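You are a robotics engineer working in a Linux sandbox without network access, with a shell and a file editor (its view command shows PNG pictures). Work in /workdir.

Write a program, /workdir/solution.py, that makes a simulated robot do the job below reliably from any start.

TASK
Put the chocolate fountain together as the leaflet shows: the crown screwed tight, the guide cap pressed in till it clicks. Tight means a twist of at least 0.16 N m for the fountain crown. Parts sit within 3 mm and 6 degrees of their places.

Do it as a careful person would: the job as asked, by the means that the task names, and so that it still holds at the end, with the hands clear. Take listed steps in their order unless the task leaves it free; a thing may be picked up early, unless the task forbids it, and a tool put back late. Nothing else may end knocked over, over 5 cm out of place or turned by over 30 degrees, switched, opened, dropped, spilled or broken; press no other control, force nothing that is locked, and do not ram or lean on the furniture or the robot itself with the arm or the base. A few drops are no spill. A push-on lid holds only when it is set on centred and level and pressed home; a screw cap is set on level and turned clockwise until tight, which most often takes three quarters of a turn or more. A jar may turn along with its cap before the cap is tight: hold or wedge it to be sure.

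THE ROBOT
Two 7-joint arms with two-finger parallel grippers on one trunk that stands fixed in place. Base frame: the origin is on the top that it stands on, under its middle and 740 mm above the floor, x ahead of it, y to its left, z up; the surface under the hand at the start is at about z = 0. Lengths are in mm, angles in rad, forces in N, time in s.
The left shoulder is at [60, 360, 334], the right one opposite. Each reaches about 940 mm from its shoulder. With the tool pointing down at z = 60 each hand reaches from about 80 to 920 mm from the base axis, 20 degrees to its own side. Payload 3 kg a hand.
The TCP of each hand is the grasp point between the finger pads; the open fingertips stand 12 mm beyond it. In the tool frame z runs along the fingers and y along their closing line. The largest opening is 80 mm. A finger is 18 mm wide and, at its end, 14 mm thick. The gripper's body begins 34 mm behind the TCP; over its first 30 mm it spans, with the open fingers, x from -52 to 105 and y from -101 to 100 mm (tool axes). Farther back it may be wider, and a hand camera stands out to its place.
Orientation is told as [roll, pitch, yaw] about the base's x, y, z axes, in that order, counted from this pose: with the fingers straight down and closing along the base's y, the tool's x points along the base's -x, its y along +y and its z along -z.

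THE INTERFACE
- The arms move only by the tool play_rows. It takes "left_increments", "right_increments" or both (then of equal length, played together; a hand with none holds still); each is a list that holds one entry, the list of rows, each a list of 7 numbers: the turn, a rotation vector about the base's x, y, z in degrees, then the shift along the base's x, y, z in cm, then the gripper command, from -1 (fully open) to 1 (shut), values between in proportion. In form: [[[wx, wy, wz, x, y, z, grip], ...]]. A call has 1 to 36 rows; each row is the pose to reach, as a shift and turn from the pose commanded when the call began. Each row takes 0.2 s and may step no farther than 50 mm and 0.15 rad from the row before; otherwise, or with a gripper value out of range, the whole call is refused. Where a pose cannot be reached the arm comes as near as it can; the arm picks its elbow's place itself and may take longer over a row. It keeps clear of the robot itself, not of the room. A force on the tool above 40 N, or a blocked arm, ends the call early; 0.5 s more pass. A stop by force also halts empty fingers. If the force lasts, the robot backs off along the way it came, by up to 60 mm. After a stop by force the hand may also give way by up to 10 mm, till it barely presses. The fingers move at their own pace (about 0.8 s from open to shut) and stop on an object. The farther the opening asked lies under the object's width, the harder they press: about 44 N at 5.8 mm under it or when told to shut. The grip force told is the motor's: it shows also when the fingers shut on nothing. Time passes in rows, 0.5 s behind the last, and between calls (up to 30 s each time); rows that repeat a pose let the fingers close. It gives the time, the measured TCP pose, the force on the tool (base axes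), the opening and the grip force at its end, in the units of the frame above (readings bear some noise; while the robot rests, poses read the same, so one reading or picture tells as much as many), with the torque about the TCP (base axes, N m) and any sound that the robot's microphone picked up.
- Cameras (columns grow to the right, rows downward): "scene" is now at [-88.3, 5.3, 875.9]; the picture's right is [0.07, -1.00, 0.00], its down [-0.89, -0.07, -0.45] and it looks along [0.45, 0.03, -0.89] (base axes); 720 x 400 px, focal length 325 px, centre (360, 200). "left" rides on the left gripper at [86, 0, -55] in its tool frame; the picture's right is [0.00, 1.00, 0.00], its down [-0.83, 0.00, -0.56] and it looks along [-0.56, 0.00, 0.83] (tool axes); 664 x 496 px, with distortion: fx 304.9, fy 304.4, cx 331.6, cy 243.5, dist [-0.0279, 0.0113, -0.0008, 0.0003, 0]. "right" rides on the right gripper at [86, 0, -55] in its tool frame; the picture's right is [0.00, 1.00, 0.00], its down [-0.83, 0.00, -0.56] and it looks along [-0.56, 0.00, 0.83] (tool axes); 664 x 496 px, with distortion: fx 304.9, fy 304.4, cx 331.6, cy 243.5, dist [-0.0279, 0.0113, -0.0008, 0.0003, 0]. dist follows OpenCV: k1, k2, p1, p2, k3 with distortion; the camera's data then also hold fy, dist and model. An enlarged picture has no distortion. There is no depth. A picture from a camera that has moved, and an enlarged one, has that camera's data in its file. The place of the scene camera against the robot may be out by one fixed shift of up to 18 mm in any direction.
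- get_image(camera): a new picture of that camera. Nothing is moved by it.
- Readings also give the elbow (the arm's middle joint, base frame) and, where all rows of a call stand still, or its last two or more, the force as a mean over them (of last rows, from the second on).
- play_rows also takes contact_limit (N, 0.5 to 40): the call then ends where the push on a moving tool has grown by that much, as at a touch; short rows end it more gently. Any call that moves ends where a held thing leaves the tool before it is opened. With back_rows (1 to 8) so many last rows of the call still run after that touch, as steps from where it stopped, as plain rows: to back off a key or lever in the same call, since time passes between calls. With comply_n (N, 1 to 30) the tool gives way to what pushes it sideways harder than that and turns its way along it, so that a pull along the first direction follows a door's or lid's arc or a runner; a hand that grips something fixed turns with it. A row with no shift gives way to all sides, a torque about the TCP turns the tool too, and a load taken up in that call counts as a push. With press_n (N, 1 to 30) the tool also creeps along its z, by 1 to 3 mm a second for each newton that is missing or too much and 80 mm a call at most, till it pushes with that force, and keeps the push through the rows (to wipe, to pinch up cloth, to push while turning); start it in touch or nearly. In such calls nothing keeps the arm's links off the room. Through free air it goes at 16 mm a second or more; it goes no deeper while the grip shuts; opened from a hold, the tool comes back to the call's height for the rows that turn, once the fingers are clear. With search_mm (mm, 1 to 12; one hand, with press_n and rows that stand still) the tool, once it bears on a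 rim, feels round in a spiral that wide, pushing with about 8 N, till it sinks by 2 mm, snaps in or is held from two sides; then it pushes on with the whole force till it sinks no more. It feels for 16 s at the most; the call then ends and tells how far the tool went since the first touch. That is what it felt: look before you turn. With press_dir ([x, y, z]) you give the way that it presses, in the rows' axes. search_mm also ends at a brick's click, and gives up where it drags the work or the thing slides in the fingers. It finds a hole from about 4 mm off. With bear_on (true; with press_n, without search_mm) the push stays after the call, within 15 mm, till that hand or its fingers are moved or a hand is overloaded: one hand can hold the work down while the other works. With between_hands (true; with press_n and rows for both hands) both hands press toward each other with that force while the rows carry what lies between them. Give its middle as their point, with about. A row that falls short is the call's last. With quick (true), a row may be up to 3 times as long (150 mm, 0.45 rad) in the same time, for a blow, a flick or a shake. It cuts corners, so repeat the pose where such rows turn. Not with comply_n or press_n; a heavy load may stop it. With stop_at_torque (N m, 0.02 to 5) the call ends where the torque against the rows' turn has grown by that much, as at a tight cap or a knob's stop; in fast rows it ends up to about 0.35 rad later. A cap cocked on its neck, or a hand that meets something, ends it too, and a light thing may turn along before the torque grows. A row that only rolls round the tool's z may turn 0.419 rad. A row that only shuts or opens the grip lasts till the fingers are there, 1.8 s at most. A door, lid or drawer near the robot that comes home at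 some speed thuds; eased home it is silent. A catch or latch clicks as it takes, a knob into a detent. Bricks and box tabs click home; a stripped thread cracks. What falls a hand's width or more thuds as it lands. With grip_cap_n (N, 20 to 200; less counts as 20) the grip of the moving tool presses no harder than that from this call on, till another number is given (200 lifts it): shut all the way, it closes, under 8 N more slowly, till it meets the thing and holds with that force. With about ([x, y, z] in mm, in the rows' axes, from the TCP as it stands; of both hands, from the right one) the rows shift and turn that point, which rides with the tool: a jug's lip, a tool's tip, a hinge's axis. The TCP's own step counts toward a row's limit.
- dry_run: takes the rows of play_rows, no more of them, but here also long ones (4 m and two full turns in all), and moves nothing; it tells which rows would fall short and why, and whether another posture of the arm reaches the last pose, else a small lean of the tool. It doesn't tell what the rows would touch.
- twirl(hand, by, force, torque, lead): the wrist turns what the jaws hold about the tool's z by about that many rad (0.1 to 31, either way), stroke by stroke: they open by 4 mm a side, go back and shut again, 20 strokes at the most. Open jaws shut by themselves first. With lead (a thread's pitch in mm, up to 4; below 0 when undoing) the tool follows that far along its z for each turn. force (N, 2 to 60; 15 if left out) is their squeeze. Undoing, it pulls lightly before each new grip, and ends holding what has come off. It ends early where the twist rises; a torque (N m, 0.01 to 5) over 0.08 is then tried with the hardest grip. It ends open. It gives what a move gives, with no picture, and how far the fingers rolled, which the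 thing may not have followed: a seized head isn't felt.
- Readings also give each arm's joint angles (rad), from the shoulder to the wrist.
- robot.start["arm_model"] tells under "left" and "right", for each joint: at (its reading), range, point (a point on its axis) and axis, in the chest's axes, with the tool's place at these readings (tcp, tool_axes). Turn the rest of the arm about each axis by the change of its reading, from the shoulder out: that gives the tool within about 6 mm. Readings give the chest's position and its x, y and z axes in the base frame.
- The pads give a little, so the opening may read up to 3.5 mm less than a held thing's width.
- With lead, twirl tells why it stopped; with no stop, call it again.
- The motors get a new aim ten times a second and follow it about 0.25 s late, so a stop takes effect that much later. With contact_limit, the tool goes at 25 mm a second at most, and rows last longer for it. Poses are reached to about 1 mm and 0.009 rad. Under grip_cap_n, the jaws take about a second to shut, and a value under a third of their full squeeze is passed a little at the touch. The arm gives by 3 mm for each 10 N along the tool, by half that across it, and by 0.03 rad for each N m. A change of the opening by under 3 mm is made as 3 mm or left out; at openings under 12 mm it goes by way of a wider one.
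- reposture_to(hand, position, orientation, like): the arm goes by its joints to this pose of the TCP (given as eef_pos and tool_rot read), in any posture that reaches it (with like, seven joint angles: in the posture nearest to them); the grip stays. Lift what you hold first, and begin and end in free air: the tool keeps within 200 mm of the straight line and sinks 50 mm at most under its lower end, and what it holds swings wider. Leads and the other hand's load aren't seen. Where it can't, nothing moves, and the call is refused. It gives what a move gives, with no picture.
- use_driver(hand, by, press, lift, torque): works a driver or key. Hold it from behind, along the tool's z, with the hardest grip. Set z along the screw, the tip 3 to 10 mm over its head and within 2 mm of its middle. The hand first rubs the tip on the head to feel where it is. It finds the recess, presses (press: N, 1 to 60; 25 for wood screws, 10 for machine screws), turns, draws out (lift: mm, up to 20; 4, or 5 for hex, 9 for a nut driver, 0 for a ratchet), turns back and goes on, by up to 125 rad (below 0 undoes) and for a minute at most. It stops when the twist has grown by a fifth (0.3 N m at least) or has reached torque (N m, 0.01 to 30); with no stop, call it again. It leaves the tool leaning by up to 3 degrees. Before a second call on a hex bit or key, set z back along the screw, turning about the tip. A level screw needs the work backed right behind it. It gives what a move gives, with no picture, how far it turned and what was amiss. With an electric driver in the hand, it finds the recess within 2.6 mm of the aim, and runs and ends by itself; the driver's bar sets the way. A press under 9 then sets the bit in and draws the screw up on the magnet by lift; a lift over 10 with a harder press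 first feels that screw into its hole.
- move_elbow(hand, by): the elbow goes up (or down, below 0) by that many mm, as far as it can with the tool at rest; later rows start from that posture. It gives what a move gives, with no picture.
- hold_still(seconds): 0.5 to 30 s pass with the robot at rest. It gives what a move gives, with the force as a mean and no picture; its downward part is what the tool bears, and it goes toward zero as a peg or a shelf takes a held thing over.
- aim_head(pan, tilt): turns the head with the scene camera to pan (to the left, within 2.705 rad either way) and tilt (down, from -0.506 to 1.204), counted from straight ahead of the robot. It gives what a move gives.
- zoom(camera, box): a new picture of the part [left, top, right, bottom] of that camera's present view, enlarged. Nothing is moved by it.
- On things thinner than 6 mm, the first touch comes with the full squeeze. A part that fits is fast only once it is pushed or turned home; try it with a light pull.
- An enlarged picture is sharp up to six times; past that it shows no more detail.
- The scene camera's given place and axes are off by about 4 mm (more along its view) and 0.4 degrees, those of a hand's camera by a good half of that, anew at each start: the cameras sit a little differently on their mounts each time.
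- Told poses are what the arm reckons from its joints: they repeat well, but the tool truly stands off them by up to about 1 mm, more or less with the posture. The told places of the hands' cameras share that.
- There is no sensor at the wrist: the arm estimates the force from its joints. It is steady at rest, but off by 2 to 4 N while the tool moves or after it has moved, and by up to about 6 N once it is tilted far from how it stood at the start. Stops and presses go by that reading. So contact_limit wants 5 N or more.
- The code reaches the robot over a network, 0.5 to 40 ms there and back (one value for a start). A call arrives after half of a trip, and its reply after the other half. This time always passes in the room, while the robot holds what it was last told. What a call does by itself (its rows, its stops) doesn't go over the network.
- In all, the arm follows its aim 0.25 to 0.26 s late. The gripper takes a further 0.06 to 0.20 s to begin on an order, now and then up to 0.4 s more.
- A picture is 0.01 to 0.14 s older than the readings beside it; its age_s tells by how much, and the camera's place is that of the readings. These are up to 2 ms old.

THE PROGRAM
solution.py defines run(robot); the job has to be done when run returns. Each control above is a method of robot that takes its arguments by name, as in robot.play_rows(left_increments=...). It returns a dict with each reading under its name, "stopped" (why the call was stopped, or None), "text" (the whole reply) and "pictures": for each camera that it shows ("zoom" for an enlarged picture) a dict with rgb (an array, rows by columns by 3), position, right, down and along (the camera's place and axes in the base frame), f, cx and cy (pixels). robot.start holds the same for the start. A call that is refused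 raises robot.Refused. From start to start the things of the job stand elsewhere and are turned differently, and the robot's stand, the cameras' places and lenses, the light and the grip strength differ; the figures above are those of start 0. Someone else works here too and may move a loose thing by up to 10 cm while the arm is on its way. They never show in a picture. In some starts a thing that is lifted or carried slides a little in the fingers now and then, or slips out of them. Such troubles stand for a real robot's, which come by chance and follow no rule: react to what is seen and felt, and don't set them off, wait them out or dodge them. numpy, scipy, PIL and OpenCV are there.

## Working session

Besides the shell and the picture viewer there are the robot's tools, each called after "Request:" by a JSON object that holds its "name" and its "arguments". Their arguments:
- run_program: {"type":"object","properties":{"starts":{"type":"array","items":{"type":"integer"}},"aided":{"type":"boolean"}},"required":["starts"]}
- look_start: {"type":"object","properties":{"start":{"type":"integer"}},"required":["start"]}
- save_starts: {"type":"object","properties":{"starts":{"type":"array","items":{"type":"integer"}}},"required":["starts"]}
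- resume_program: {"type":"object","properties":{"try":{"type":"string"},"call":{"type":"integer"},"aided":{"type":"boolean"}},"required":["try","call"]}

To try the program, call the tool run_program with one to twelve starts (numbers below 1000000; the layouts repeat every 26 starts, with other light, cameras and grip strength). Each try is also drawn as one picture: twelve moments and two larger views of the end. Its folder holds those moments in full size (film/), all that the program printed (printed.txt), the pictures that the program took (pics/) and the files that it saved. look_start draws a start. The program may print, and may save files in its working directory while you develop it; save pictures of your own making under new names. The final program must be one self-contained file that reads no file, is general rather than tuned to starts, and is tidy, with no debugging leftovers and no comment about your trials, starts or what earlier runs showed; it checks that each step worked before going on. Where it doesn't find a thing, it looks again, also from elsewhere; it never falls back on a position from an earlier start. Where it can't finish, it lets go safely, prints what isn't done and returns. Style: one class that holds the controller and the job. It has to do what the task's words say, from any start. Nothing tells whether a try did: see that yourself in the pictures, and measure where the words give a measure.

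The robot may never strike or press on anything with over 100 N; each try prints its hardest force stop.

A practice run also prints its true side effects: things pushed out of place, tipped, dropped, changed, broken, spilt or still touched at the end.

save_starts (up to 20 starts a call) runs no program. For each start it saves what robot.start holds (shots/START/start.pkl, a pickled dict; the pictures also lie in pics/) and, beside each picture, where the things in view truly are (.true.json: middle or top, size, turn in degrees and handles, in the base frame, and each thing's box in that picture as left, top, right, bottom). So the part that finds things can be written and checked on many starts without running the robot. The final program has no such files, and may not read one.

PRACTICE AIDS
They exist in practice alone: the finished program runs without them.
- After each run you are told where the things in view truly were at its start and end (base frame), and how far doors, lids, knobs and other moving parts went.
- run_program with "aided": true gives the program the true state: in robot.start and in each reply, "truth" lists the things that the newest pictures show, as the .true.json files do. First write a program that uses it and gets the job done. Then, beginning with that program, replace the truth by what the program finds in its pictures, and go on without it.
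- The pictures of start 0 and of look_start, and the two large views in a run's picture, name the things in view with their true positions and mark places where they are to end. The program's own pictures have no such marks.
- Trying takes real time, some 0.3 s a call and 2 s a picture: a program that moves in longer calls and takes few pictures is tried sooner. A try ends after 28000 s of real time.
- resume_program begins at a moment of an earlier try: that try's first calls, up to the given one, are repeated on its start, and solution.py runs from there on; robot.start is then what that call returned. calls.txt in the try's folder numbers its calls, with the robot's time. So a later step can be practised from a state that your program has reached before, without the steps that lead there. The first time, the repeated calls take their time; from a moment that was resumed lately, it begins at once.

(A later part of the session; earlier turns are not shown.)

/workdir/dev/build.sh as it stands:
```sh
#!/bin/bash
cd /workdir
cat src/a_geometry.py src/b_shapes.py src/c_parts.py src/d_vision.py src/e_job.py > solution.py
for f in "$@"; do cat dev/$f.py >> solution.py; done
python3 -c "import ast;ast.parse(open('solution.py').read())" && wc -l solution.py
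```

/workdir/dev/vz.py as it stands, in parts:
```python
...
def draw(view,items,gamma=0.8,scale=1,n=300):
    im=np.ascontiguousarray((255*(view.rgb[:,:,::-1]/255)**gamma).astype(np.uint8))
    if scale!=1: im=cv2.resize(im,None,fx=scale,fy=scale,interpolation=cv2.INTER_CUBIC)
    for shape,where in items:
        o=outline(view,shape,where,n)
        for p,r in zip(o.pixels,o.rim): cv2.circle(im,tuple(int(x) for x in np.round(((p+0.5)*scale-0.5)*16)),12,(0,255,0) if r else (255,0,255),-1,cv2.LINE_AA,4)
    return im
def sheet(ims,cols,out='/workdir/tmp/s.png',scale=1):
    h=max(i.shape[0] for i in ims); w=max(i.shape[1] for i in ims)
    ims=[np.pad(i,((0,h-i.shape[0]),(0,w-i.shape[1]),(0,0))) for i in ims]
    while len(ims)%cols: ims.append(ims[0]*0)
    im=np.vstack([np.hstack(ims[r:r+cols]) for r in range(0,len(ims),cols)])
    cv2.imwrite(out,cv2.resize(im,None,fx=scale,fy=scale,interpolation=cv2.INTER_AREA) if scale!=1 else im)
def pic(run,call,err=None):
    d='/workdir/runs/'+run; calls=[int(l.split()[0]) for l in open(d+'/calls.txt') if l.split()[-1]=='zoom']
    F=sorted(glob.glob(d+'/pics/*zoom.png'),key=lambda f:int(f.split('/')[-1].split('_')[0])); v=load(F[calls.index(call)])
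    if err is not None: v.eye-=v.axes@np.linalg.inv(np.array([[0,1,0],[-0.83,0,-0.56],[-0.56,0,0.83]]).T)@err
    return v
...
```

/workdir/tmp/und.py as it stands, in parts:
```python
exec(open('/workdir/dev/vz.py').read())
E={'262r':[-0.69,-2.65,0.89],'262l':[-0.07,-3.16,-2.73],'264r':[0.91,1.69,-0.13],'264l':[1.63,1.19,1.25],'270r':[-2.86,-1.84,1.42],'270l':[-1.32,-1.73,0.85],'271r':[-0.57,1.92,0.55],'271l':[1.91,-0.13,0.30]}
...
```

```bash
cd /workdir; for s in 262 264 270 271; do echo == $s; grep -E "rel yaw|wring \[2|press_n': 30|heard" runs/044_start$s/log.txt | cut -c1-210 | tail -16; done
```

```text
== 262
   #184 {} pos [578.0, -327.2, 197.4] F [0.2, 1.0, 2.8] T [0.04, 0.04, 0.1] gap 79.8  ['heard: thud']
   crown rel yaw 301
   wring [224.4 5.0 11.0] {} -> [222.3 4.9]
   wring [222.3 5.0 11.0] {} -> [220.4 4.9]
   wring [220.4 5.0 11.0] {} -> [219.1 4.9]
   wring [219.1 5.0 11.0] {} -> [218.0 4.9]
   wring [218.0 5.0 11.0] {} -> [217.5 4.9]
   wring [217.5 5.0 30.0 1.5] {} -> [217.5 1.5]
   wring [217.5 5.0 30.0 1.5] {} -> [217.4 1.5]
   #329 {'press_n': 30, 'stop_at_torque': 0.256} pos [447.9, -24.0, 241.8] F [-0.5, 1.5, 2.0] T [-0.02, 0.03, 0.2] gap 2.7 stopped in row 3 (left hand): the torque grew by the amount asked; the commanded pose i
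   wring [217.5 5.0 30.0 1.5] {'stop_at_torque': 0.256} -> [217.8 0.6]
   crown rel yaw 304
   #359 {'press_n': 30} pos [448.2, -25.1, 264.2] F [-2.4, 4.3, 28.1] T [-0.01, 0.31, 0.15] gap 0.0  ['heard: snap']
== 264
   #183 {} pos [576.7, -335.8, 197.5] F [-1.2, 1.0, 0.1] T [0.52, 0.04, 0.28] gap 80.1  ['heard: thud']
   crown rel yaw 208
   wring [224.8 5.0 11.0] {} -> [221.7 4.9]
   wring [221.7 5.0 11.0] {} -> [220.3 4.9]
   wring [220.3 5.0 11.0] {} -> [218.8 4.9]
   wring [218.8 5.0 11.0] {} -> [217.3 4.9]
   wring [217.3 5.0 11.0] {} -> [217.5 4.9]
   wring [217.5 5.0 30.0 1.5] {} -> [217.3 1.5]
   wring [217.5 5.0 30.0 1.5] {} -> [217.3 1.5]
   #329 {'press_n': 30, 'stop_at_torque': 0.256} pos [496.0, -30.2, 242.4] F [-2.5, 1.1, 4.3] T [-0.13, -0.15, 0.04] gap 3.9 stopped in row 2 (left hand): the torque grew by the amount asked; the commanded pose
   wring [217.5 5.0 30.0 1.5] {'stop_at_torque': 0.256} -> [218.4 0.2]
   crown rel yaw 208
   #359 {'press_n': 30} pos [496.9, -31.9, 263.9] F [-4.3, 3.8, 29.8] T [0.02, -0.06, 0.09] gap 0.0  ['heard: snap']
== 270
   #179 {} pos [567.3, -349.7, 197.0] F [2.5, -3.4, -2.5] T [0.03, 0.21, 0.34] gap 79.7  ['heard: thud']
   crown rel yaw 315
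   wring [224.8 5.0 11.0] {} -> [222.1 4.9]
   wring [222.1 5.0 11.0] {} -> [221.0 4.9]
   wring [221.0 5.0 11.0] {} -> [218.9 4.9]
   wring [218.9 5.0 11.0] {} -> [217.8 4.9]
   wring [217.8 5.0 11.0] {} -> [217.6 4.9]
   wring [217.6 5.0 30.0 1.5] {} -> [217.2 1.5]
   wring [217.6 5.0 30.0 1.5] {} -> [217.1 1.5]
   wring [217.6 5.0 30.0 1.5] {'stop_at_torque': 0.256} -> [217.2 1.5]
   #333 {'press_n': 30, 'stop_at_torque': 0.256} pos [462.6, -37.0, 242.0] F [-0.4, 1.4, 4.1] T [-0.23, -0.04, -0.01] gap 3.9 stopped in row 3 (left hand): the torque grew by the amount asked; the commanded pos
   wring [217.6 5.0 30.0 1.5] {'stop_at_torque': 0.256} -> [218.0 0.7]
   crown rel yaw 316
   #364 {'press_n': 30} pos [462.6, -37.6, 263.8] F [-4.5, 3.2, 29.4] T [-0.01, 0.1, -0.08] gap 0.0  ['heard: snap']
== 271
   #179 {} pos [437.4, 106.4, 195.9] F [-0.7, 2.3, 0.7] T [-0.17, -0.67, 0.6] gap 79.8  ['heard: thud']
   crown rel yaw 217
   wring [224.0 5.0 11.0] {} -> [221.9 4.9]
   wring [221.9 5.0 11.0] {} -> [220.5 4.9]
   wring [220.5 5.0 11.0] {} -> [219.0 4.9]
   wring [219.0 5.0 11.0] {} -> [217.7 4.9]
   wring [217.7 5.0 11.0] {} -> [217.7 4.9]
   wring [217.7 5.0 30.0 1.5] {} -> [217.6 1.5]
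   wring [217.7 5.0 30.0 1.5] {} -> [217.5 1.5]
   #344 {'press_n': 30, 'stop_at_torque': 0.256} pos [430.9, -104.2, 242.8] F [-1.2, 2.4, 3.3] T [-0.29, 0.02, 0.17] gap 3.9 stopped in row 4 (left hand): the torque grew by the amount asked; the commanded pose
   wring [217.7 5.0 30.0 1.5] {'stop_at_torque': 0.256} -> [218.8 0.8]
   crown rel yaw 219
   #374 {'press_n': 30} pos [431.6, -104.3, 264.2] F [-3.3, 5.7, 29.7] T [0.06, 0.05, 0.1] gap 0.0  ['heard: snap']
```

View /workdir/runs/044_start271/film.png

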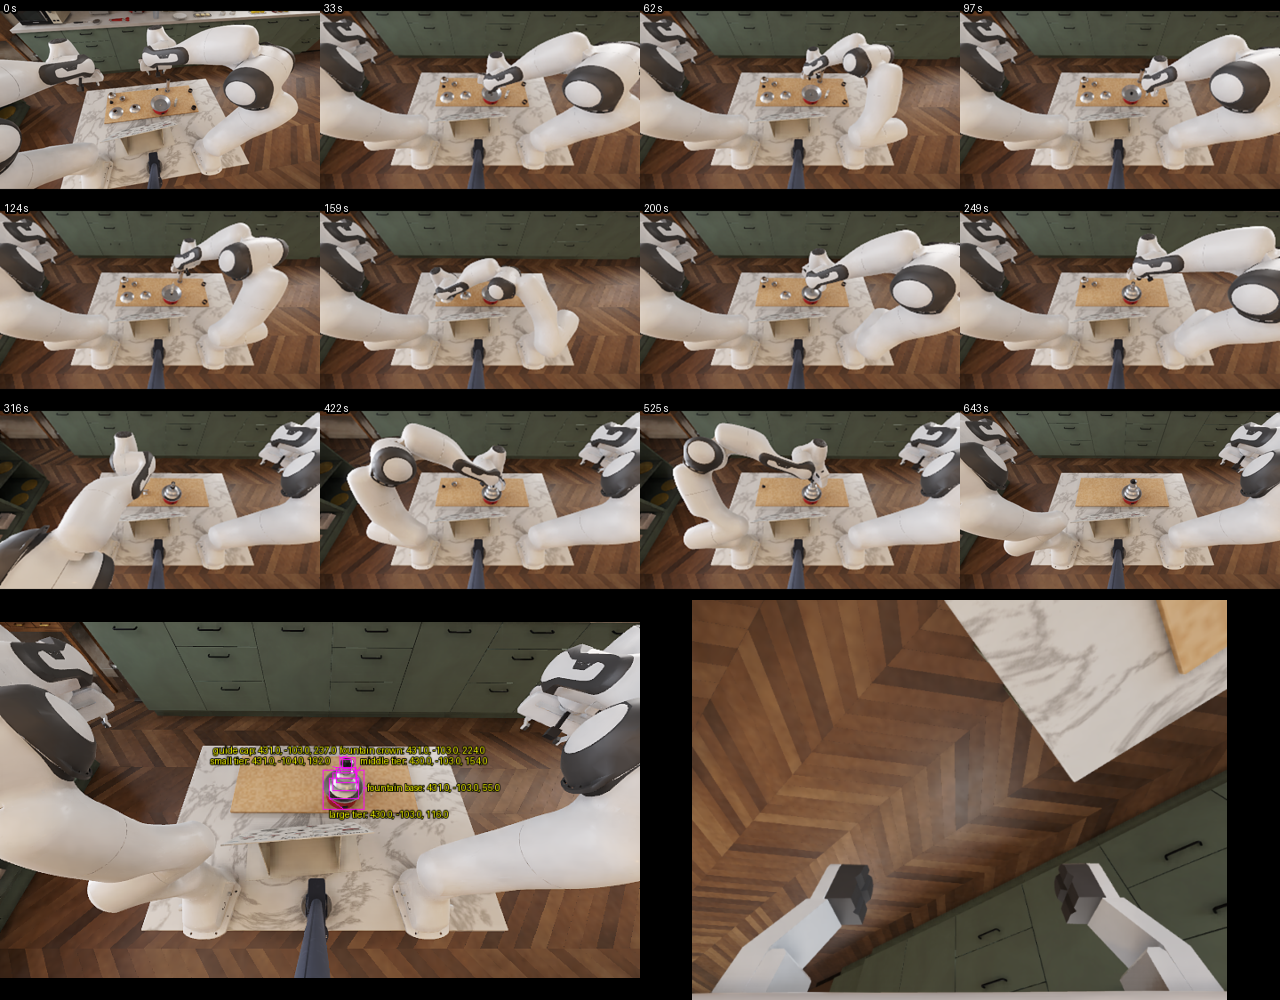

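```bash
cd /workdir; dev/build.sh; cp -r src tmp/src_v8; cp solution.py tmp/solution_v8.py; awk 'length>120' solution.py | wc -l; grep -n "open(\|truth\|import \|^class \|print(" solution.py; python3 -m pyflakes solution.py 2>&1 | head; grep -n "#" solution.py | grep -v -- "-----" | cut -c1-170
```

```text
1444 solution.py
0
7:from contextlib import suppress
8:from itertools import product
9:from types import SimpleNamespace as Record
11:import cv2
12:import numpy as np
13:from scipy.ndimage import maximum_filter1d
14:from scipy.spatial.transform import Rotation
638:class FountainBuilder:
663:            print("The fountain is together: the crown is tight and the cap has clicked.")
665:            print(f"Stopped: {trouble}. Not done:", ", ".join(part.shape.name for part in self.parts) or "parking")
675:                print(f"Trying again: {trouble}.")
694:                print(f"While letting go: {trouble}.")
python3.13: No module named pyflakes
78:# An edge sample is a row of: point, direction, the normals of its two faces, and 1 if it is sharp.
239:PEG = rod(6, 11)  # the auger stands on it
243:# The leaflet's steps: the part, the height on it where it is gripped, its width there, the height of its seat over
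244:# the base's foot, how far above its seat it may rest when it is first set on, and from how far above it is guided.
249:DOME, FUNNEL = 15, 20  # the heights on the small tier and in the crown where the fingertips bear to turn them
250:TIGHT = 0.16  # N m
254:# An arm's roll is its last joint's angle from the middle of its range. Hand points are in the tool frame.
257:PALM, TIP = 34, 12  # behind and beyond the TCP
263:EASY_JOINTS = (0.0, 0.0, 2.1, 0.0, 1.1, 0.0)  # from the second on
264:LINK = 358  # about the length of the upper arm and of the forearm
265:GIVE = 0.43  # mm per N along the tool
266:STEEPEST = 1.35  # the hand's greatest lean from upright
267:EMPTY = 0.5  # shut fingers with less of a gap hold nothing
268:PINCH = 28  # the opening that goes over a tier's rim
269:BARRED = 100  # the cost of a pose that can't be used
363:# A view is a picture with its camera and the solids that may hide things in it. Things in it that are
364:# accounted for are blanked out: known ones altogether, traced ones along their edges.
367:ANY_WAY_UP = (5, 5, 0.2, 0.5)  # the doubt about a fallen part
619:    elif is_tier(shape):  # it leans, or lies on its rim and collar, or on its back
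754:        self.hold[1, 3] -= apply(np.linalg.inv(self.tool()), plan.tool[:3, 3])[1]  # the fingers centre it
755:        if part.shape is SPACER and self.hold[2, 2] > 0:  # it is the same either way up
757:        if plan.opening == PINCH:  # the dome swings in line with the fingers as it rises
816:        if lean > 0.7:  # the hand must be able to lean either way there
821:        if is_tier(shape) and lean > 2:  # the hand draws back level, so that its upper finger pulls the tier over
824:        else:  # a part that is left lying needs room for the next hold too
864:        # The palm must stay over the auger's tip, so the lower rings slide the last of their way down the tube.
993:            if not part.seen and self.fountain.seen:  # most likely the base hides it
1109:        if all(arm.lens_error is None for arm in self.arms):  # the head camera is out by much the same everywhere
1214:        if seated and part.shape is AUGER:  # from now on its flight tells the fountain's yaw
1280:        inward = arm.side * unit(np.cross(forearm, tool[:3, 2]))  # the forearm bulges to that side
```

Request:
{"name": "run_program", "arguments": {"starts": [300,301,302,303,304,305,306,307,308,309,310,311], "aided": false}}

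```text
start 300: the program ran to its end; ended at 624 s after 382 calls; force stops 0; side effects: none; picture: runs/045_start300/film.png
truly, at the start (base frame, mm): fountain base middle [400.0, -18.0, 55.0], turned 45.0 degrees; drive coupling middle [351.0, -131.0, 25.0], turned 43.0 degrees; white auger middle [216.0, -117.0, 77.0], turned 45.0 degrees; riser tube middle [74.0, -170.0, 86.0], turned 21.0 degrees; large tier middle [603.0, 308.0, 30.0], turned -27.0 degrees; black spacer middle [288.0, -336.0, 22.0], turned 119.0 degrees; middle tier middle [470.0, 145.0, 30.0], turned 45.0 degrees; black spacer middle [202.0, -349.0, 22.0], turned 149.0 degrees; small tier middle [593.0, -41.0, 30.0], turned -147.0 degrees; fountain crown middle [633.0, 124.0, 25.0], turned 45.0 degrees; guide cap middle [573.0, 74.0, 27.0], turned 25.0 degrees; fountain board middle [407.0, -25.0, 12.0], turned 45.0 degrees; fountain leaflet middle [223.0, 208.0, 133.0], turned 52.0 degrees
truly, at the end (base frame, mm): fountain base middle [400.0, -18.0, 55.0], turned 45.0 degrees; large tier middle [399.0, -18.0, 116.0], turned -17.0 degrees; black spacer middle [399.0, -17.0, 182.0], turned 26.0 degrees; middle tier middle [399.0, -17.0, 154.0], turned 176.0 degrees; small tier middle [399.0, -17.0, 192.0], turned 84.0 degrees; fountain crown middle [399.0, -18.0, 224.0], turned 60.0 degrees; guide cap middle [399.0, -18.0, 237.0], turned 6.0 degrees
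The fountain is together: the crown is tight and the cap has clicked.

start 301: the program ran to its end; ended at 2932 s after 838 calls; force stops 0; side effects: fountain coupling on the floor; picture: runs/045_start301/film.png
truly, at the start (base frame, mm): fountain base middle [640.0, -268.0, 52.0], turned -177.0 degrees; drive coupling middle [619.0, -113.0, 25.0], turned 99.0 degrees; white auger middle [430.0, -226.0, 77.0], turned 91.0 degrees; riser tube middle [389.0, -368.0, 86.0], turned -33.0 degrees; large tier middle [466.0, 342.0, 30.0], turned 93.0 degrees; black spacer middle [558.0, -424.0, 18.0], turned -76.0 degrees; middle tier middle [393.0, 132.0, 30.0], turned -85.0 degrees; black spacer middle [473.0, -153.0, 22.0], turned -3.0 degrees; small tier middle [624.0, 69.0, 30.0], turned 163.0 degrees; fountain crown middle [522.0, 161.0, 25.0], turned 81.0 degrees; guide cap middle [562.0, 296.0, 27.0], turned -161.0 degrees; fountain board middle [497.0, -25.0, 12.0], turned 91.0 degrees
truly, at the end (base frame, mm): fountain base middle [640.0, -268.0, 52.0], turned -177.0 degrees; drive coupling middle [512.0, 477.0, -730.0], turned -104.0 degrees; white auger middle [384.0, -158.0, 77.0], turned -70.0 degrees; riser tube middle [389.0, -368.0, 86.0], turned -33.0 degrees; large tier middle [466.0, 342.0, 30.0], turned 93.0 degrees; black spacer middle [558.0, -424.0, 18.0], turned -76.0 degrees; middle tier middle [393.0, 132.0, 30.0], turned -85.0 degrees; black spacer middle [473.0, -153.0, 22.0], turned -3.0 degrees; small tier middle [624.0, 69.0, 30.0], turned 163.0 degrees; fountain crown middle [522.0, 161.0, 25.0], turned 81.0 degrees; guide cap middle [562.0, 296.0, 27.0], turned -161.0 degrees
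Trying again: the drive coupling is off its seat.
Trying again: the drive coupling can't be found.
Trying again: the drive coupling can't be found.
Trying again: the drive coupling can't be found.
Trying again: the drive coupling can't be found.
Trying again: the drive coupling can't be found.
Trying again: the drive coupling can't be found.
Trying again: the drive coupling can't be found.
Trying again: the drive coupling can't be found.
Trying again: the drive coupling can't be found.
Trying again: the drive coupling can't be found.
Trying again: the drive coupling can't be found.
Trying again: the drive coupling can't be found.
Trying again: the drive coupling can't be found.
Trying again: the drive coupling can't be found.
Trying again: the drive coupling can't be found.
Trying again: the drive coupling can't be found.
Stopped: the drive coupling can't be found. Not done: drive coupling, auger, riser tube, large tier, spacer, middle tier, spacer, small tier, crown, guide cap

start 302: the program ran to its end; ended at 535 s after 317 calls; force stops 0; side effects: none; picture: runs/045_start302/film.png
truly, at the start (base frame, mm): fountain base middle [493.0, 38.0, 55.0], turned 89.0 degrees; drive coupling middle [633.0, -38.0, 25.0], turned -174.0 degrees; white auger middle [428.0, -161.0, 77.0], turned 89.0 degrees; riser tube middle [502.0, -245.0, 86.0], turned 136.0 degrees; large tier middle [415.0, 377.0, 30.0], turned -40.0 degrees; black spacer middle [606.0, -139.0, 22.0], turned -104.0 degrees; middle tier middle [652.0, 352.0, 30.0], turned 176.0 degrees; black spacer middle [608.0, -289.0, 22.0], turned -85.0 degrees; small tier middle [631.0, 211.0, 30.0], turned 44.0 degrees; fountain crown middle [540.0, 295.0, 25.0], turned -175.0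 degrees; guide cap middle [539.0, 379.0, 27.0], turned -144.0 degrees; fountain board middle [503.0, 38.0, 12.0], turned 89.0 degrees; fountain leaflet middle [199.0, -18.0, 133.0], turned 98.0 degrees
truly, at the end (base frame, mm): fountain base middle [493.0, 38.0, 55.0], turned 89.0 degrees; large tier middle [493.0, 39.0, 116.0], turned 130.0 degrees; middle tier middle [493.0, 39.0, 154.0], turned -100.0 degrees; black spacer middle [493.0, 38.0, 182.0], turned 16.0 degrees; small tier middle [493.0, 38.0, 192.0], turned 44.0 degrees; fountain crown middle [493.0, 38.0, 224.0], turned 0.0 degrees; guide cap middle [493.0, 38.0, 237.0], turned 167.0 degrees
Trying again: the small tier is not where it was.
The fountain is together: the crown is tight and the cap has clicked.

start 303: the program ran to its end; ended at 580 s after 349 calls; force stops 0; side effects: none; picture: runs/045_start303/film.png
truly, at the start (base frame, mm): fountain base middle [490.0, -17.0, 55.0], turned 89.0 degrees; drive coupling middle [605.0, -64.0, 25.0], turned -145.0 degrees; white auger middle [428.0, -217.0, 77.0], turned 89.0 degrees; riser tube middle [384.0, -342.0, 86.0], turned -177.0 degrees; large tier middle [438.0, 283.0, 30.0], turned 89.0 degrees; black spacer middle [422.0, -135.0, 22.0], turned -94.0 degrees; middle tier middle [637.0, 369.0, 25.0], turned -1.0 degrees; black spacer middle [609.0, -369.0, 22.0], turned -1.0 degrees; small tier middle [633.0, 122.0, 30.0], turned 13.0 degrees; fountain crown middle [558.0, 247.0, 25.0], turned 89.0 degrees; guide cap middle [490.0, 188.0, 27.0], turned -50.0 degrees; fountain board middle [500.0, -17.0, 12.0], turned 89.0 degrees; fountain leaflet middle [210.0, -62.0, 133.0], turned 92.0 degrees
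truly, at the end (base frame, mm): fountain base middle [490.0, -17.0, 55.0], turned 89.0 degrees; drive coupling middle [491.0, -17.0, 97.0], turned -179.0 degrees; large tier middle [491.0, -17.0, 116.0], turned -35.0 degrees; black spacer middle [491.0, -17.0, 182.0], turned 29.0 degrees; middle tier middle [491.0, -17.0, 154.0], turned 100.0 degrees; small tier middle [491.0, -17.0, 192.0], turned 88.0 degrees; fountain crown middle [491.0, -17.0, 224.0], turned -47.0 degrees; guide cap middle [491.0, -17.0, 237.0], turned -70.0 degrees
Trying again: the spacer can't be made out.
The fountain is together: the crown is tight and the cap has clicked.

start 304: the program ran to its end; ended at 517 s after 312 calls; force stops 0; side effects: none; picture: runs/045_start304/film.png
truly, at the start (base frame, mm): fountain base middle [457.0, -81.0, 55.0], turned -21.0 degrees; drive coupling middle [604.0, -33.0, 25.0], turned 137.0 degrees; white auger middle [435.0, -230.0, 77.0], turned 90.0 degrees; riser tube middle [403.0, -341.0, 86.0], turned -168.0 degrees; large tier middle [448.0, 321.0, 30.0], turned 160.0 degrees; black spacer middle [480.0, -219.0, 22.0], turned -8.0 degrees; middle tier middle [430.0, 135.0, 30.0], turned 90.0 degrees; black spacer middle [613.0, -208.0, 22.0], turned -150.0 degrees; small tier middle [641.0, 62.0, 30.0], turned 22.0 degrees; fountain crown middle [520.0, 178.0, 25.0], turned 14.0 degrees; guide cap middle [558.0, 345.0, 27.0], turned -60.0 degrees; fountain board middle [505.0, -30.0, 12.0], turned 90.0 degrees; fountain leaflet middle [218.0, -47.0, 133.0], turned 93.0 degrees
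truly, at the end (base frame, mm): fountain base middle [457.0, -81.0, 55.0], turned -21.0 degrees; drive coupling middle [457.0, -81.0, 97.0], turned 159.0 degrees; large tier middle [457.0, -82.0, 116.0], turned -35.0 degrees; black spacer middle [457.0, -82.0, 182.0], turned 18.0 degrees; middle tier middle [457.0, -82.0, 154.0], turned 47.0 degrees; small tier middle [457.0, -81.0, 192.0], turned 46.0 degrees; fountain crown middle [457.0, -81.0, 224.0], turned -155.0 degrees; guide cap middle [457.0, -81.0, 237.0], turned -116.0 degrees
The fountain is together: the crown is tight and the cap has clicked.

start 305: the program ran to its end; ended at 880 s after 548 calls; force stops 0; side effects: none; picture: runs/045_start305/film.png
truly, at the start (base frame, mm): fountain base middle [629.0, 122.0, 55.0], turned 172.0 degrees; drive coupling middle [598.0, -137.0, 25.0], turned 101.0 degrees; white auger middle [438.0, -205.0, 77.0], turned 89.0 degrees; riser tube middle [627.0, -236.0, 86.0], turned -67.0 degrees; large tier middle [446.0, 343.0, 30.0], turned 153.0 degrees; black spacer middle [603.0, -376.0, 22.0], turned 169.0 degrees; middle tier middle [487.0, -42.0, 30.0], turned -31.0 degrees; black spacer middle [363.0, -356.0, 22.0], turned -113.0 degrees; small tier middle [675.0, -52.0, 27.0], turned 116.0 degrees; fountain crown middle [575.0, 256.0, 25.0], turned 89.0 degrees; guide cap middle [562.0, 337.0, 27.0], turned 89.0 degrees; fountain board middle [513.0, -7.0, 12.0], turned 89.0 degrees; fountain leaflet middle [210.0, -76.0, 133.0], turned 91.0 degrees
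truly, at the end (base frame, mm): fountain base middle [630.0, 122.0, 55.0], turned 172.0 degrees; large tier middle [631.0, 122.0, 116.0], turned 2.0 degrees; middle tier middle [630.0, 122.0, 154.0], turned 45.0 degrees; black spacer middle [630.0, 123.0, 182.0], turned -4.0 degrees; small tier middle [630.0, 123.0, 192.0], turned -156.0 degrees; fountain crown middle [630.0, 122.0, 224.0], turned -53.0 degrees; guide cap middle [630.0, 122.0, 237.0], turned 59.0 degrees
Trying again: the auger did not go on.
Trying again: the auger did not go on.
Trying again: the auger did not go on.
Trying again: the auger did not go on.
Trying again: the auger did not go on.
Trying again: the auger did not go on.
Trying again: the auger did not go on.
Trying again: the auger did not go on.
Trying again: the auger did not go on.
Trying again: the auger did not go on.
Trying again: the auger did not go on.
Trying again: the auger did not go on.
Trying again: the guide cap is not where it was.
The fountain is together: the crown is tight and the cap has clicked.

start 306: the program ran to its end; ended at 570 s after 355 calls; force stops 0; side effects: none; picture: runs/045_start306/film.png
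truly, at the start (base frame, mm): fountain base middle [495.0, -30.0, 55.0], turned 90.0 degrees; drive coupling middle [608.0, -60.0, 25.0], turned -34.0 degrees; white auger middle [435.0, -230.0, 77.0], turned 90.0 degrees; riser tube middle [640.0, -257.0, 86.0], turned -138.0 degrees; large tier middle [443.0, 336.0, 30.0], turned -96.0 degrees; black spacer middle [481.0, -391.0, 22.0], turned 150.0 degrees; middle tier middle [430.0, 135.0, 30.0], turned 90.0 degrees; black spacer middle [595.0, -330.0, 22.0], turned -158.0 degrees; small tier middle [606.0, 160.0, 30.0], turned 9.0 degrees; fountain crown middle [509.0, 225.0, 25.0], turned 176.0 degrees; guide cap middle [569.0, 294.0, 27.0], turned -1.0 degrees; fountain board middle [505.0, -30.0, 12.0], turned 90.0 degrees
truly, at the end (base frame, mm): fountain base middle [495.0, -30.0, 55.0], turned 90.0 degrees; large tier middle [495.0, -30.0, 116.0], turned 83.0 degrees; middle tier middle [495.0, -30.0, 154.0], turned 135.0 degrees; black spacer middle [495.0, -30.0, 182.0], turned -76.0 degrees; small tier middle [495.0, -30.0, 192.0], turned 13.0 degrees; fountain crown middle [495.0, -30.0, 224.0], turned 7.0 degrees; guide cap middle [495.0, -30.0, 237.0], turned -40.0 degrees
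The fountain is together: the crown is tight and the cap has clicked.

start 307: the program ran to its end; ended at 588 s after 348 calls; force stops 0; side effects: none; picture: runs/045_start307/film.png
truly, at the start (base frame, mm): fountain base middle [435.0, -7.0, 55.0], turned 142.0 degrees; drive coupling middle [573.0, 49.0, 25.0], turned 116.0 degrees; white auger middle [549.0, -202.0, 77.0], turned 136.0 degrees; riser tube middle [683.0, -41.0, 86.0], turned -14.0 degrees; large tier middle [146.0, 176.0, 30.0], turned -152.0 degrees; black spacer middle [785.0, -186.0, 22.0], turned -54.0 degrees; middle tier middle [282.0, 47.0, 30.0], turned 136.0 degrees; black spacer middle [521.0, -273.0, 22.0], turned 22.0 degrees; small tier middle [417.0, 226.0, 30.0], turned -75.0 degrees; fountain crown middle [300.0, 210.0, 25.0], turned 136.0 degrees; guide cap middle [317.0, 141.0, 27.0], turned 53.0 degrees; fountain board middle [453.0, -13.0, 12.0], turned 136.0 degrees; fountain leaflet middle [306.0, -308.0, 133.0], turned 146.0 degrees
truly, at the end (base frame, mm): fountain base middle [436.0, -7.0, 55.0], turned 142.0 degrees; drive coupling middle [436.0, -7.0, 97.0], turned 52.0 degrees; riser tube middle [435.0, -7.0, 146.0], turned 147.0 degrees; large tier middle [435.0, -8.0, 116.0], turned -61.0 degrees; black spacer middle [436.0, -8.0, 144.0], turned -59.0 degrees; middle tier middle [436.0, -8.0, 154.0], turned 121.0 degrees; black spacer middle [436.0, -6.0, 182.0], turned 121.0 degrees; small tier middle [436.0, -7.0, 192.0], turned -150.0 degrees; fountain crown middle [435.0, -7.0, 224.0], turned -106.0 degrees; guide cap middle [435.0, -7.0, 237.0], turned 30.0 degrees
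Trying again: the drive coupling is not where it was.
The fountain is together: the crown is tight and the cap has clicked.

start 308: the program ran to its end; ended at 571 s after 344 calls; force stops 0; side effects: none; picture: runs/045_start308/film.png
truly, at the start (base frame, mm): fountain base middle [440.0, -112.0, 55.0], turned -179.0 degrees; drive coupling middle [629.0, -69.0, 25.0], turned -11.0 degrees; white auger middle [434.0, -233.0, 77.0], turned 91.0 degrees; riser tube middle [496.0, -343.0, 86.0], turned -144.0 degrees; large tier middle [408.0, 314.0, 30.0], turned -109.0 degrees; black spacer middle [590.0, 58.0, 22.0], turned -63.0 degrees; middle tier middle [422.0, 132.0, 30.0], turned 91.0 degrees; black spacer middle [627.0, -204.0, 22.0], turned -157.0 degrees; small tier middle [480.0, 25.0, 30.0], turned 93.0 degrees; fountain crown middle [561.0, 163.0, 25.0], turned -138.0 degrees; guide cap middle [563.0, 312.0, 27.0], turned 129.0 degrees; fountain board middle [500.0, -32.0, 12.0], turned 91.0 degrees; fountain leaflet middle [203.0, -82.0, 133.0], turned 88.0 degrees
truly, at the end (base frame, mm): fountain base middle [440.0, -112.0, 55.0], turned -179.0 degrees; drive coupling middle [440.0, -112.0, 97.0], turned -1.0 degrees; large tier middle [440.0, -112.0, 116.0], turned -36.0 degrees; black spacer middle [439.0, -113.0, 144.0], turned -146.0 degrees; middle tier middle [439.0, -112.0, 154.0], turned 2.0 degrees; black spacer middle [440.0, -113.0, 182.0], turned -171.0 degrees; small tier middle [440.0, -113.0, 192.0], turned 38.0 degrees; fountain crown middle [440.0, -112.0, 224.0], turned -44.0 degrees; guide cap middle [440.0, -112.0, 237.0], turned 92.0 degrees
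Trying again: the guide cap is not where it was.
The fountain is together: the crown is tight and the cap has clicked.

start 309: the program ran to its end; ended at 546 s after 334 calls; force stops 0; side effects: none; picture: runs/045_start309/film.png
truly, at the start (base frame, mm): fountain base middle [441.0, -97.0, 55.0], turned -94.0 degrees; drive coupling middle [606.0, -156.0, 25.0], turned -112.0 degrees; white auger middle [440.0, -229.0, 77.0], turned 91.0 degrees; riser tube middle [496.0, -300.0, 86.0], turned 54.0 degrees; large tier middle [455.0, 324.0, 30.0], turned 4.0 degrees; black spacer middle [667.0, -209.0, 19.0], turned -53.0 degrees; middle tier middle [392.0, 105.0, 30.0], turned 2.0 degrees; black spacer middle [436.0, -403.0, 22.0], turned 25.0 degrees; small tier middle [523.0, 96.0, 30.0], turned -143.0 degrees; fountain crown middle [559.0, 238.0, 25.0], turned 91.0 degrees; guide cap middle [561.0, 334.0, 27.0], turned 63.0 degrees; fountain board middle [507.0, -28.0, 12.0], turned 91.0 degrees
truly, at the end (base frame, mm): fountain base middle [441.0, -97.0, 55.0], turned -94.0 degrees; large tier middle [440.0, -97.0, 116.0], turned -36.0 degrees; black spacer middle [441.0, -97.0, 182.0], turned 172.0 degrees; middle tier middle [441.0, -97.0, 154.0], turned 102.0 degrees; small tier middle [441.0, -97.0, 192.0], turned 20.0 degrees; fountain crown middle [441.0, -97.0, 224.0], turned 26.0 degrees; guide cap middle [441.0, -97.0, 237.0], turned 16.0 degrees
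The fountain is together: the crown is tight and the cap has clicked.

start 310: the program ran to its end; ended at 489 s after 302 calls; force stops 0; side effects: none; picture: runs/045_start310/film.png
truly, at the start (base frame, mm): fountain base middle [467.0, -82.0, 55.0], turned 9.0 degrees; drive coupling middle [614.0, -77.0, 25.0], turned -39.0 degrees; white auger middle [432.0, -273.0, 77.0], turned 90.0 degrees; riser tube middle [382.0, -408.0, 86.0], turned 174.0 degrees; large tier middle [408.0, 277.0, 30.0], turned 47.0 degrees; black spacer middle [575.0, -403.0, 22.0], turned 45.0 degrees; middle tier middle [430.0, 92.0, 30.0], turned 90.0 degrees; black spacer middle [566.0, -225.0, 22.0], turned -163.0 degrees; small tier middle [623.0, 56.0, 30.0], turned -92.0 degrees; fountain crown middle [564.0, 156.0, 25.0], turned 66.0 degrees; guide cap middle [524.0, 228.0, 27.0], turned -20.0 degrees; fountain board middle [503.0, -73.0, 12.0], turned 90.0 degrees; fountain leaflet middle [190.0, -46.0, 133.0], turned 84.0 degrees
truly, at the end (base frame, mm): fountain base middle [467.0, -82.0, 55.0], turned 9.0 degrees; large tier middle [468.0, -82.0, 116.0], turned -156.0 degrees; middle tier middle [467.0, -82.0, 154.0], turned 145.0 degrees; black spacer middle [468.0, -81.0, 182.0], turned -128.0 degrees; small tier middle [468.0, -81.0, 192.0], turned -70.0 degrees; fountain crown middle [467.0, -81.0, 224.0], turned -85.0 degrees; guide cap middle [467.0, -81.0, 237.0], turned -37.0 degrees
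The fountain is together: the crown is tight and the cap has clicked.

start 311: the program ran to its end; ended at 594 s after 360 calls; force stops 0; side effects: none; picture: runs/045_start311/film.png
truly, at the start (base frame, mm): fountain base middle [495.0, -84.0, 55.0], turned -115.0 degrees; drive coupling middle [630.0, -170.0, 25.0], turned -78.0 degrees; white auger middle [446.0, -236.0, 77.0], turned 90.0 degrees; riser tube middle [446.0, -385.0, 86.0], turned -69.0 degrees; large tier middle [428.0, 279.0, 30.0], turned 99.0 degrees; black spacer middle [510.0, -274.0, 22.0], turned 179.0 degrees; middle tier middle [675.0, 158.0, 28.0], turned 23.0 degrees; black spacer middle [630.0, -380.0, 22.0], turned -150.0 degrees; small tier middle [457.0, 136.0, 30.0], turned 153.0 degrees; fountain crown middle [557.0, 257.0, 25.0], turned -31.0 degrees; guide cap middle [547.0, 332.0, 27.0], turned 23.0 degrees; fountain board middle [516.0, -36.0, 12.0], turned 90.0 degrees; fountain leaflet middle [218.0, -91.0, 133.0], turned 85.0 degrees
truly, at the end (base frame, mm): fountain base middle [495.0, -84.0, 55.0], turned -115.0 degrees; large tier middle [494.0, -84.0, 116.0], turned 33.0 degrees; black spacer middle [495.0, -84.0, 182.0], turned -163.0 degrees; middle tier middle [495.0, -84.0, 154.0], turned -167.0 degrees; small tier middle [495.0, -84.0, 192.0], turned 106.0 degrees; fountain crown middle [495.0, -84.0, 224.0], turned -102.0 degrees; guide cap middle [495.0, -84.0, 237.0], turned -17.0 degrees
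Trying again: the crown slipped out.
The fountain is together: the crown is tight and the cap has clicked.
```

```bash
cd /workdir; ls runs/045_start301 runs/045_start301/film; sed -n 1,110p runs/045_start301/calls.txt | awk '{printf "%s; ", $0} END {print ""}'; ls runs/045_start301/pics | grep png | head -50 | tr '\n' ' '
```

```text
runs/045_start301:
calls.txt
film
film.png
pics
printed.txt
solution.py

runs/045_start301/film:
00_0s.png
01_72s.png
02_124s.png
03_259s.png
04_436s.png
05_676s.png
06_939s.png
07_1291s.png
08_1606s.png
09_2009s.png
10_2471s.png
11_2932s.png
1 3.5 s play_rows; 2 7.2 s play_rows; 3 8.3 s aim_head; 4 8.3 s get_image; 5 8.3 s zoom; 6 15.2 s zoom; 7 15.2 s zoom; 8 15.2 s zoom; 9 43.7 s play_rows; 10 43.7 s zoom; 11 47.7 s play_rows; 12 47.7 s zoom; 13 51.7 s play_rows; 14 51.7 s zoom; 15 58.1 s play_rows; 16 58.1 s zoom; 17 60.1 s play_rows; 18 60.1 s zoom; 19 63.3 s play_rows; 20 63.3 s zoom; 21 67.0 s play_rows; 22 67.0 s zoom; 23 72.2 s play_rows; 24 74.2 s play_rows; 25 75.3 s play_rows; 26 77.0 s play_rows; 27 80.4 s play_rows; 28 80.4 s zoom; 29 81.2 s zoom; 30 86.6 s play_rows; 31 87.3 s play_rows; 32 89.6 s play_rows; 33 90.3 s play_rows; 34 91.2 s play_rows; 35 92.5 s play_rows; 36 94.5 s play_rows; 37 94.5 s zoom; 38 98.2 s play_rows; 39 98.2 s zoom; 40 104.8 s play_rows; 41 104.8 s zoom; 42 104.8 s zoom; 43 107.8 s play_rows; 44 110.5 s play_rows; 45 111.6 s play_rows; 46 113.3 s play_rows; 47 115.9 s play_rows; 48 115.9 s zoom; 49 117.2 s zoom; 50 117.2 s zoom; 51 119.4 s play_rows; 52 120.1 s play_rows; 53 120.8 s play_rows; 54 122.8 s play_rows; 55 123.5 s play_rows; 56 124.5 s play_rows; 57 126.0 s play_rows; 58 128.1 s play_rows; 59 128.1 s zoom; 60 128.1 s zoom; 61 132.9 s play_rows; 62 132.9 s zoom; 63 133.0 s zoom; 64 137.8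 s play_rows; 65 137.8 s zoom; 66 154.0 s play_rows; 67 154.0 s zoom; 68 164.2 s play_rows; 69 164.2 s zoom; 70 168.4 s play_rows; 71 168.4 s zoom; 72 184.5 s play_rows; 73 184.5 s zoom; 74 187.1 s play_rows; 75 187.1 s zoom; 76 191.7 s play_rows; 77 195.0 s play_rows; 78 195.1 s zoom; 79 199.1 s play_rows; 80 199.1 s zoom; 81 203.3 s play_rows; 82 203.3 s zoom; 83 208.7 s play_rows; 84 208.7 s zoom; 85 242.2 s play_rows; 86 245.7 s play_rows; 87 245.7 s zoom; 88 258.9 s play_rows; 89 258.9 s zoom; 90 263.1 s play_rows; 91 263.1 s zoom; 92 281.8 s dry_run; 93 282.6 s dry_run; 94 282.7 s dry_run; 95 282.7 s dry_run; 96 282.7 s dry_run; 97 282.8 s dry_run; 98 283.1 s dry_run; 99 285.6 s play_rows; 100 285.6 s zoom; 101 285.7 s zoom; 102 295.3 s play_rows; 103 295.3 s zoom; 104 299.5 s play_rows; 105 299.5 s zoom; 106 317.9 s dry_run; 107 318.1 s dry_run; 108 318.3 s dry_run; 109 318.4 s dry_run; 110 318.6 s dry_run; 
000_left.png 000_right.png 000_scene.png 005_scene.png 006_zoom.png 007_zoom.png 009_zoom.png 010_zoom.png 013_zoom.png 015_zoom.png 018_zoom.png 021_zoom.png 023_zoom.png 026_zoom.png 028_zoom.png 036_zoom.png 037_zoom.png 047_zoom.png 050_zoom.png 053_zoom.png 054_zoom.png 061_zoom.png 062_zoom.png 064_zoom.png 074_zoom.png 075_zoom.png 078_zoom.png 079_zoom.png 081_zoom.png 084_zoom.png 087_zoom.png 089_zoom.png 092_zoom.png 094_zoom.png 098_zoom.png 100_zoom.png 102_zoom.png 105_zoom.png 109_zoom.png 112_zoom.png 114_zoom.png 124_zoom.png 125_zoom.png 127_zoom.png 130_zoom.png 141_zoom.png 142_zoom.png 155_zoom.png 158_zoom.png 160_zoom.png 
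```

View /workdir/runs/045_start301/film.png

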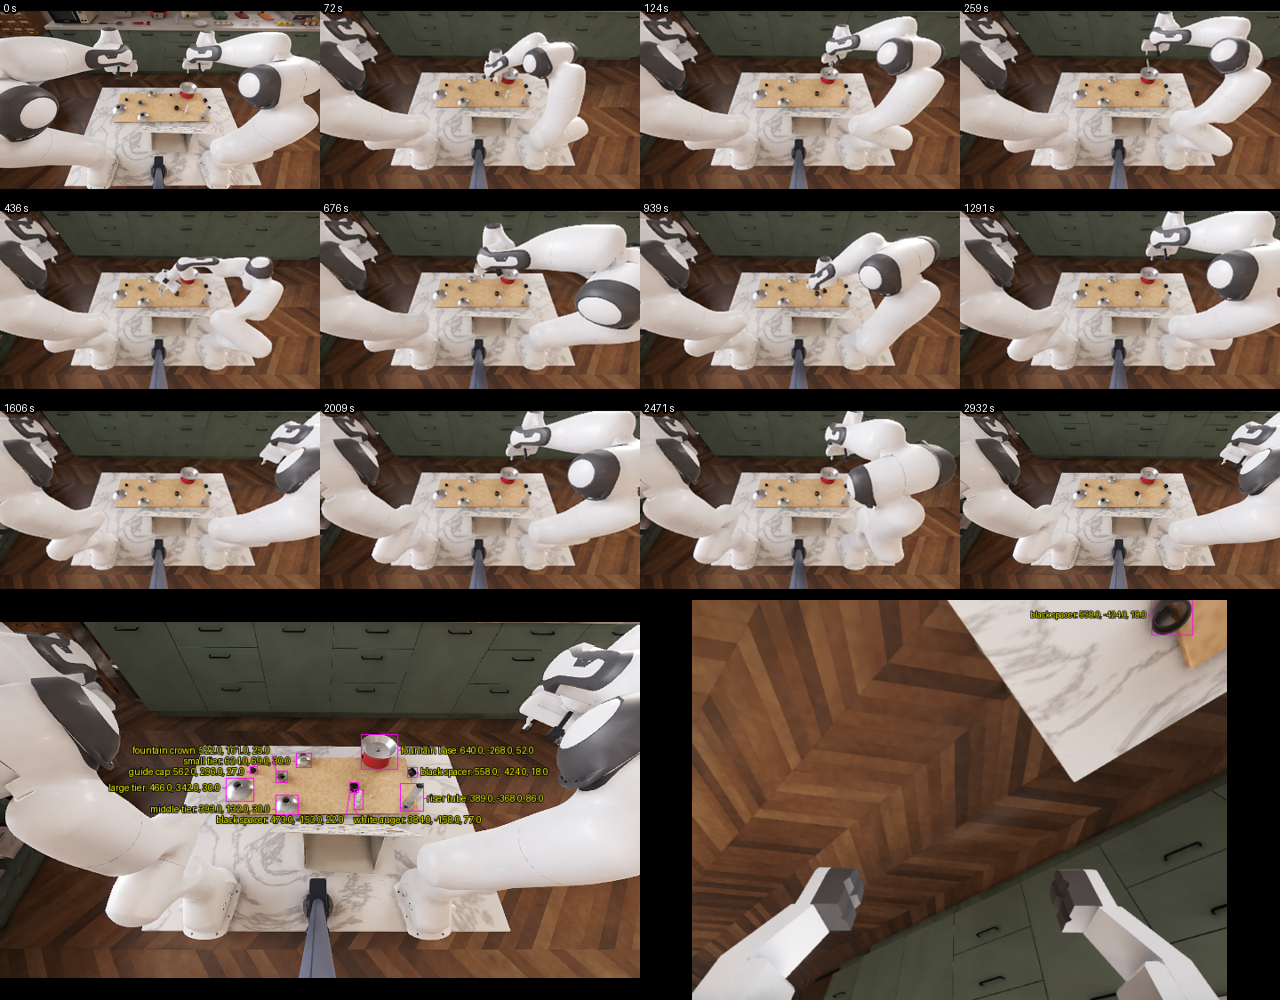

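```bash
cd /workdir; export OMP_NUM_THREADS=1; cat > tmp/v1.py <<'EOF'
exec(open('/workdir/dev/vz.py').read())
run=sys.argv[1]; ims=[]
for c in map(int,sys.argv[3:]):
    v=pic(run,c); im=draw(v,[],gamma=0.8); cv2.putText(im,str(c),(10,40),0,1.2,(0,0,255),3); ims.append(im)
sheet(ims,int(sys.argv[2]),scale=0.66)
EOF
python3 tmp/v1.py 045_start301 3 29 37 48 49 50 59 60 62 63 65 67 69
```

```text
(no output)
```

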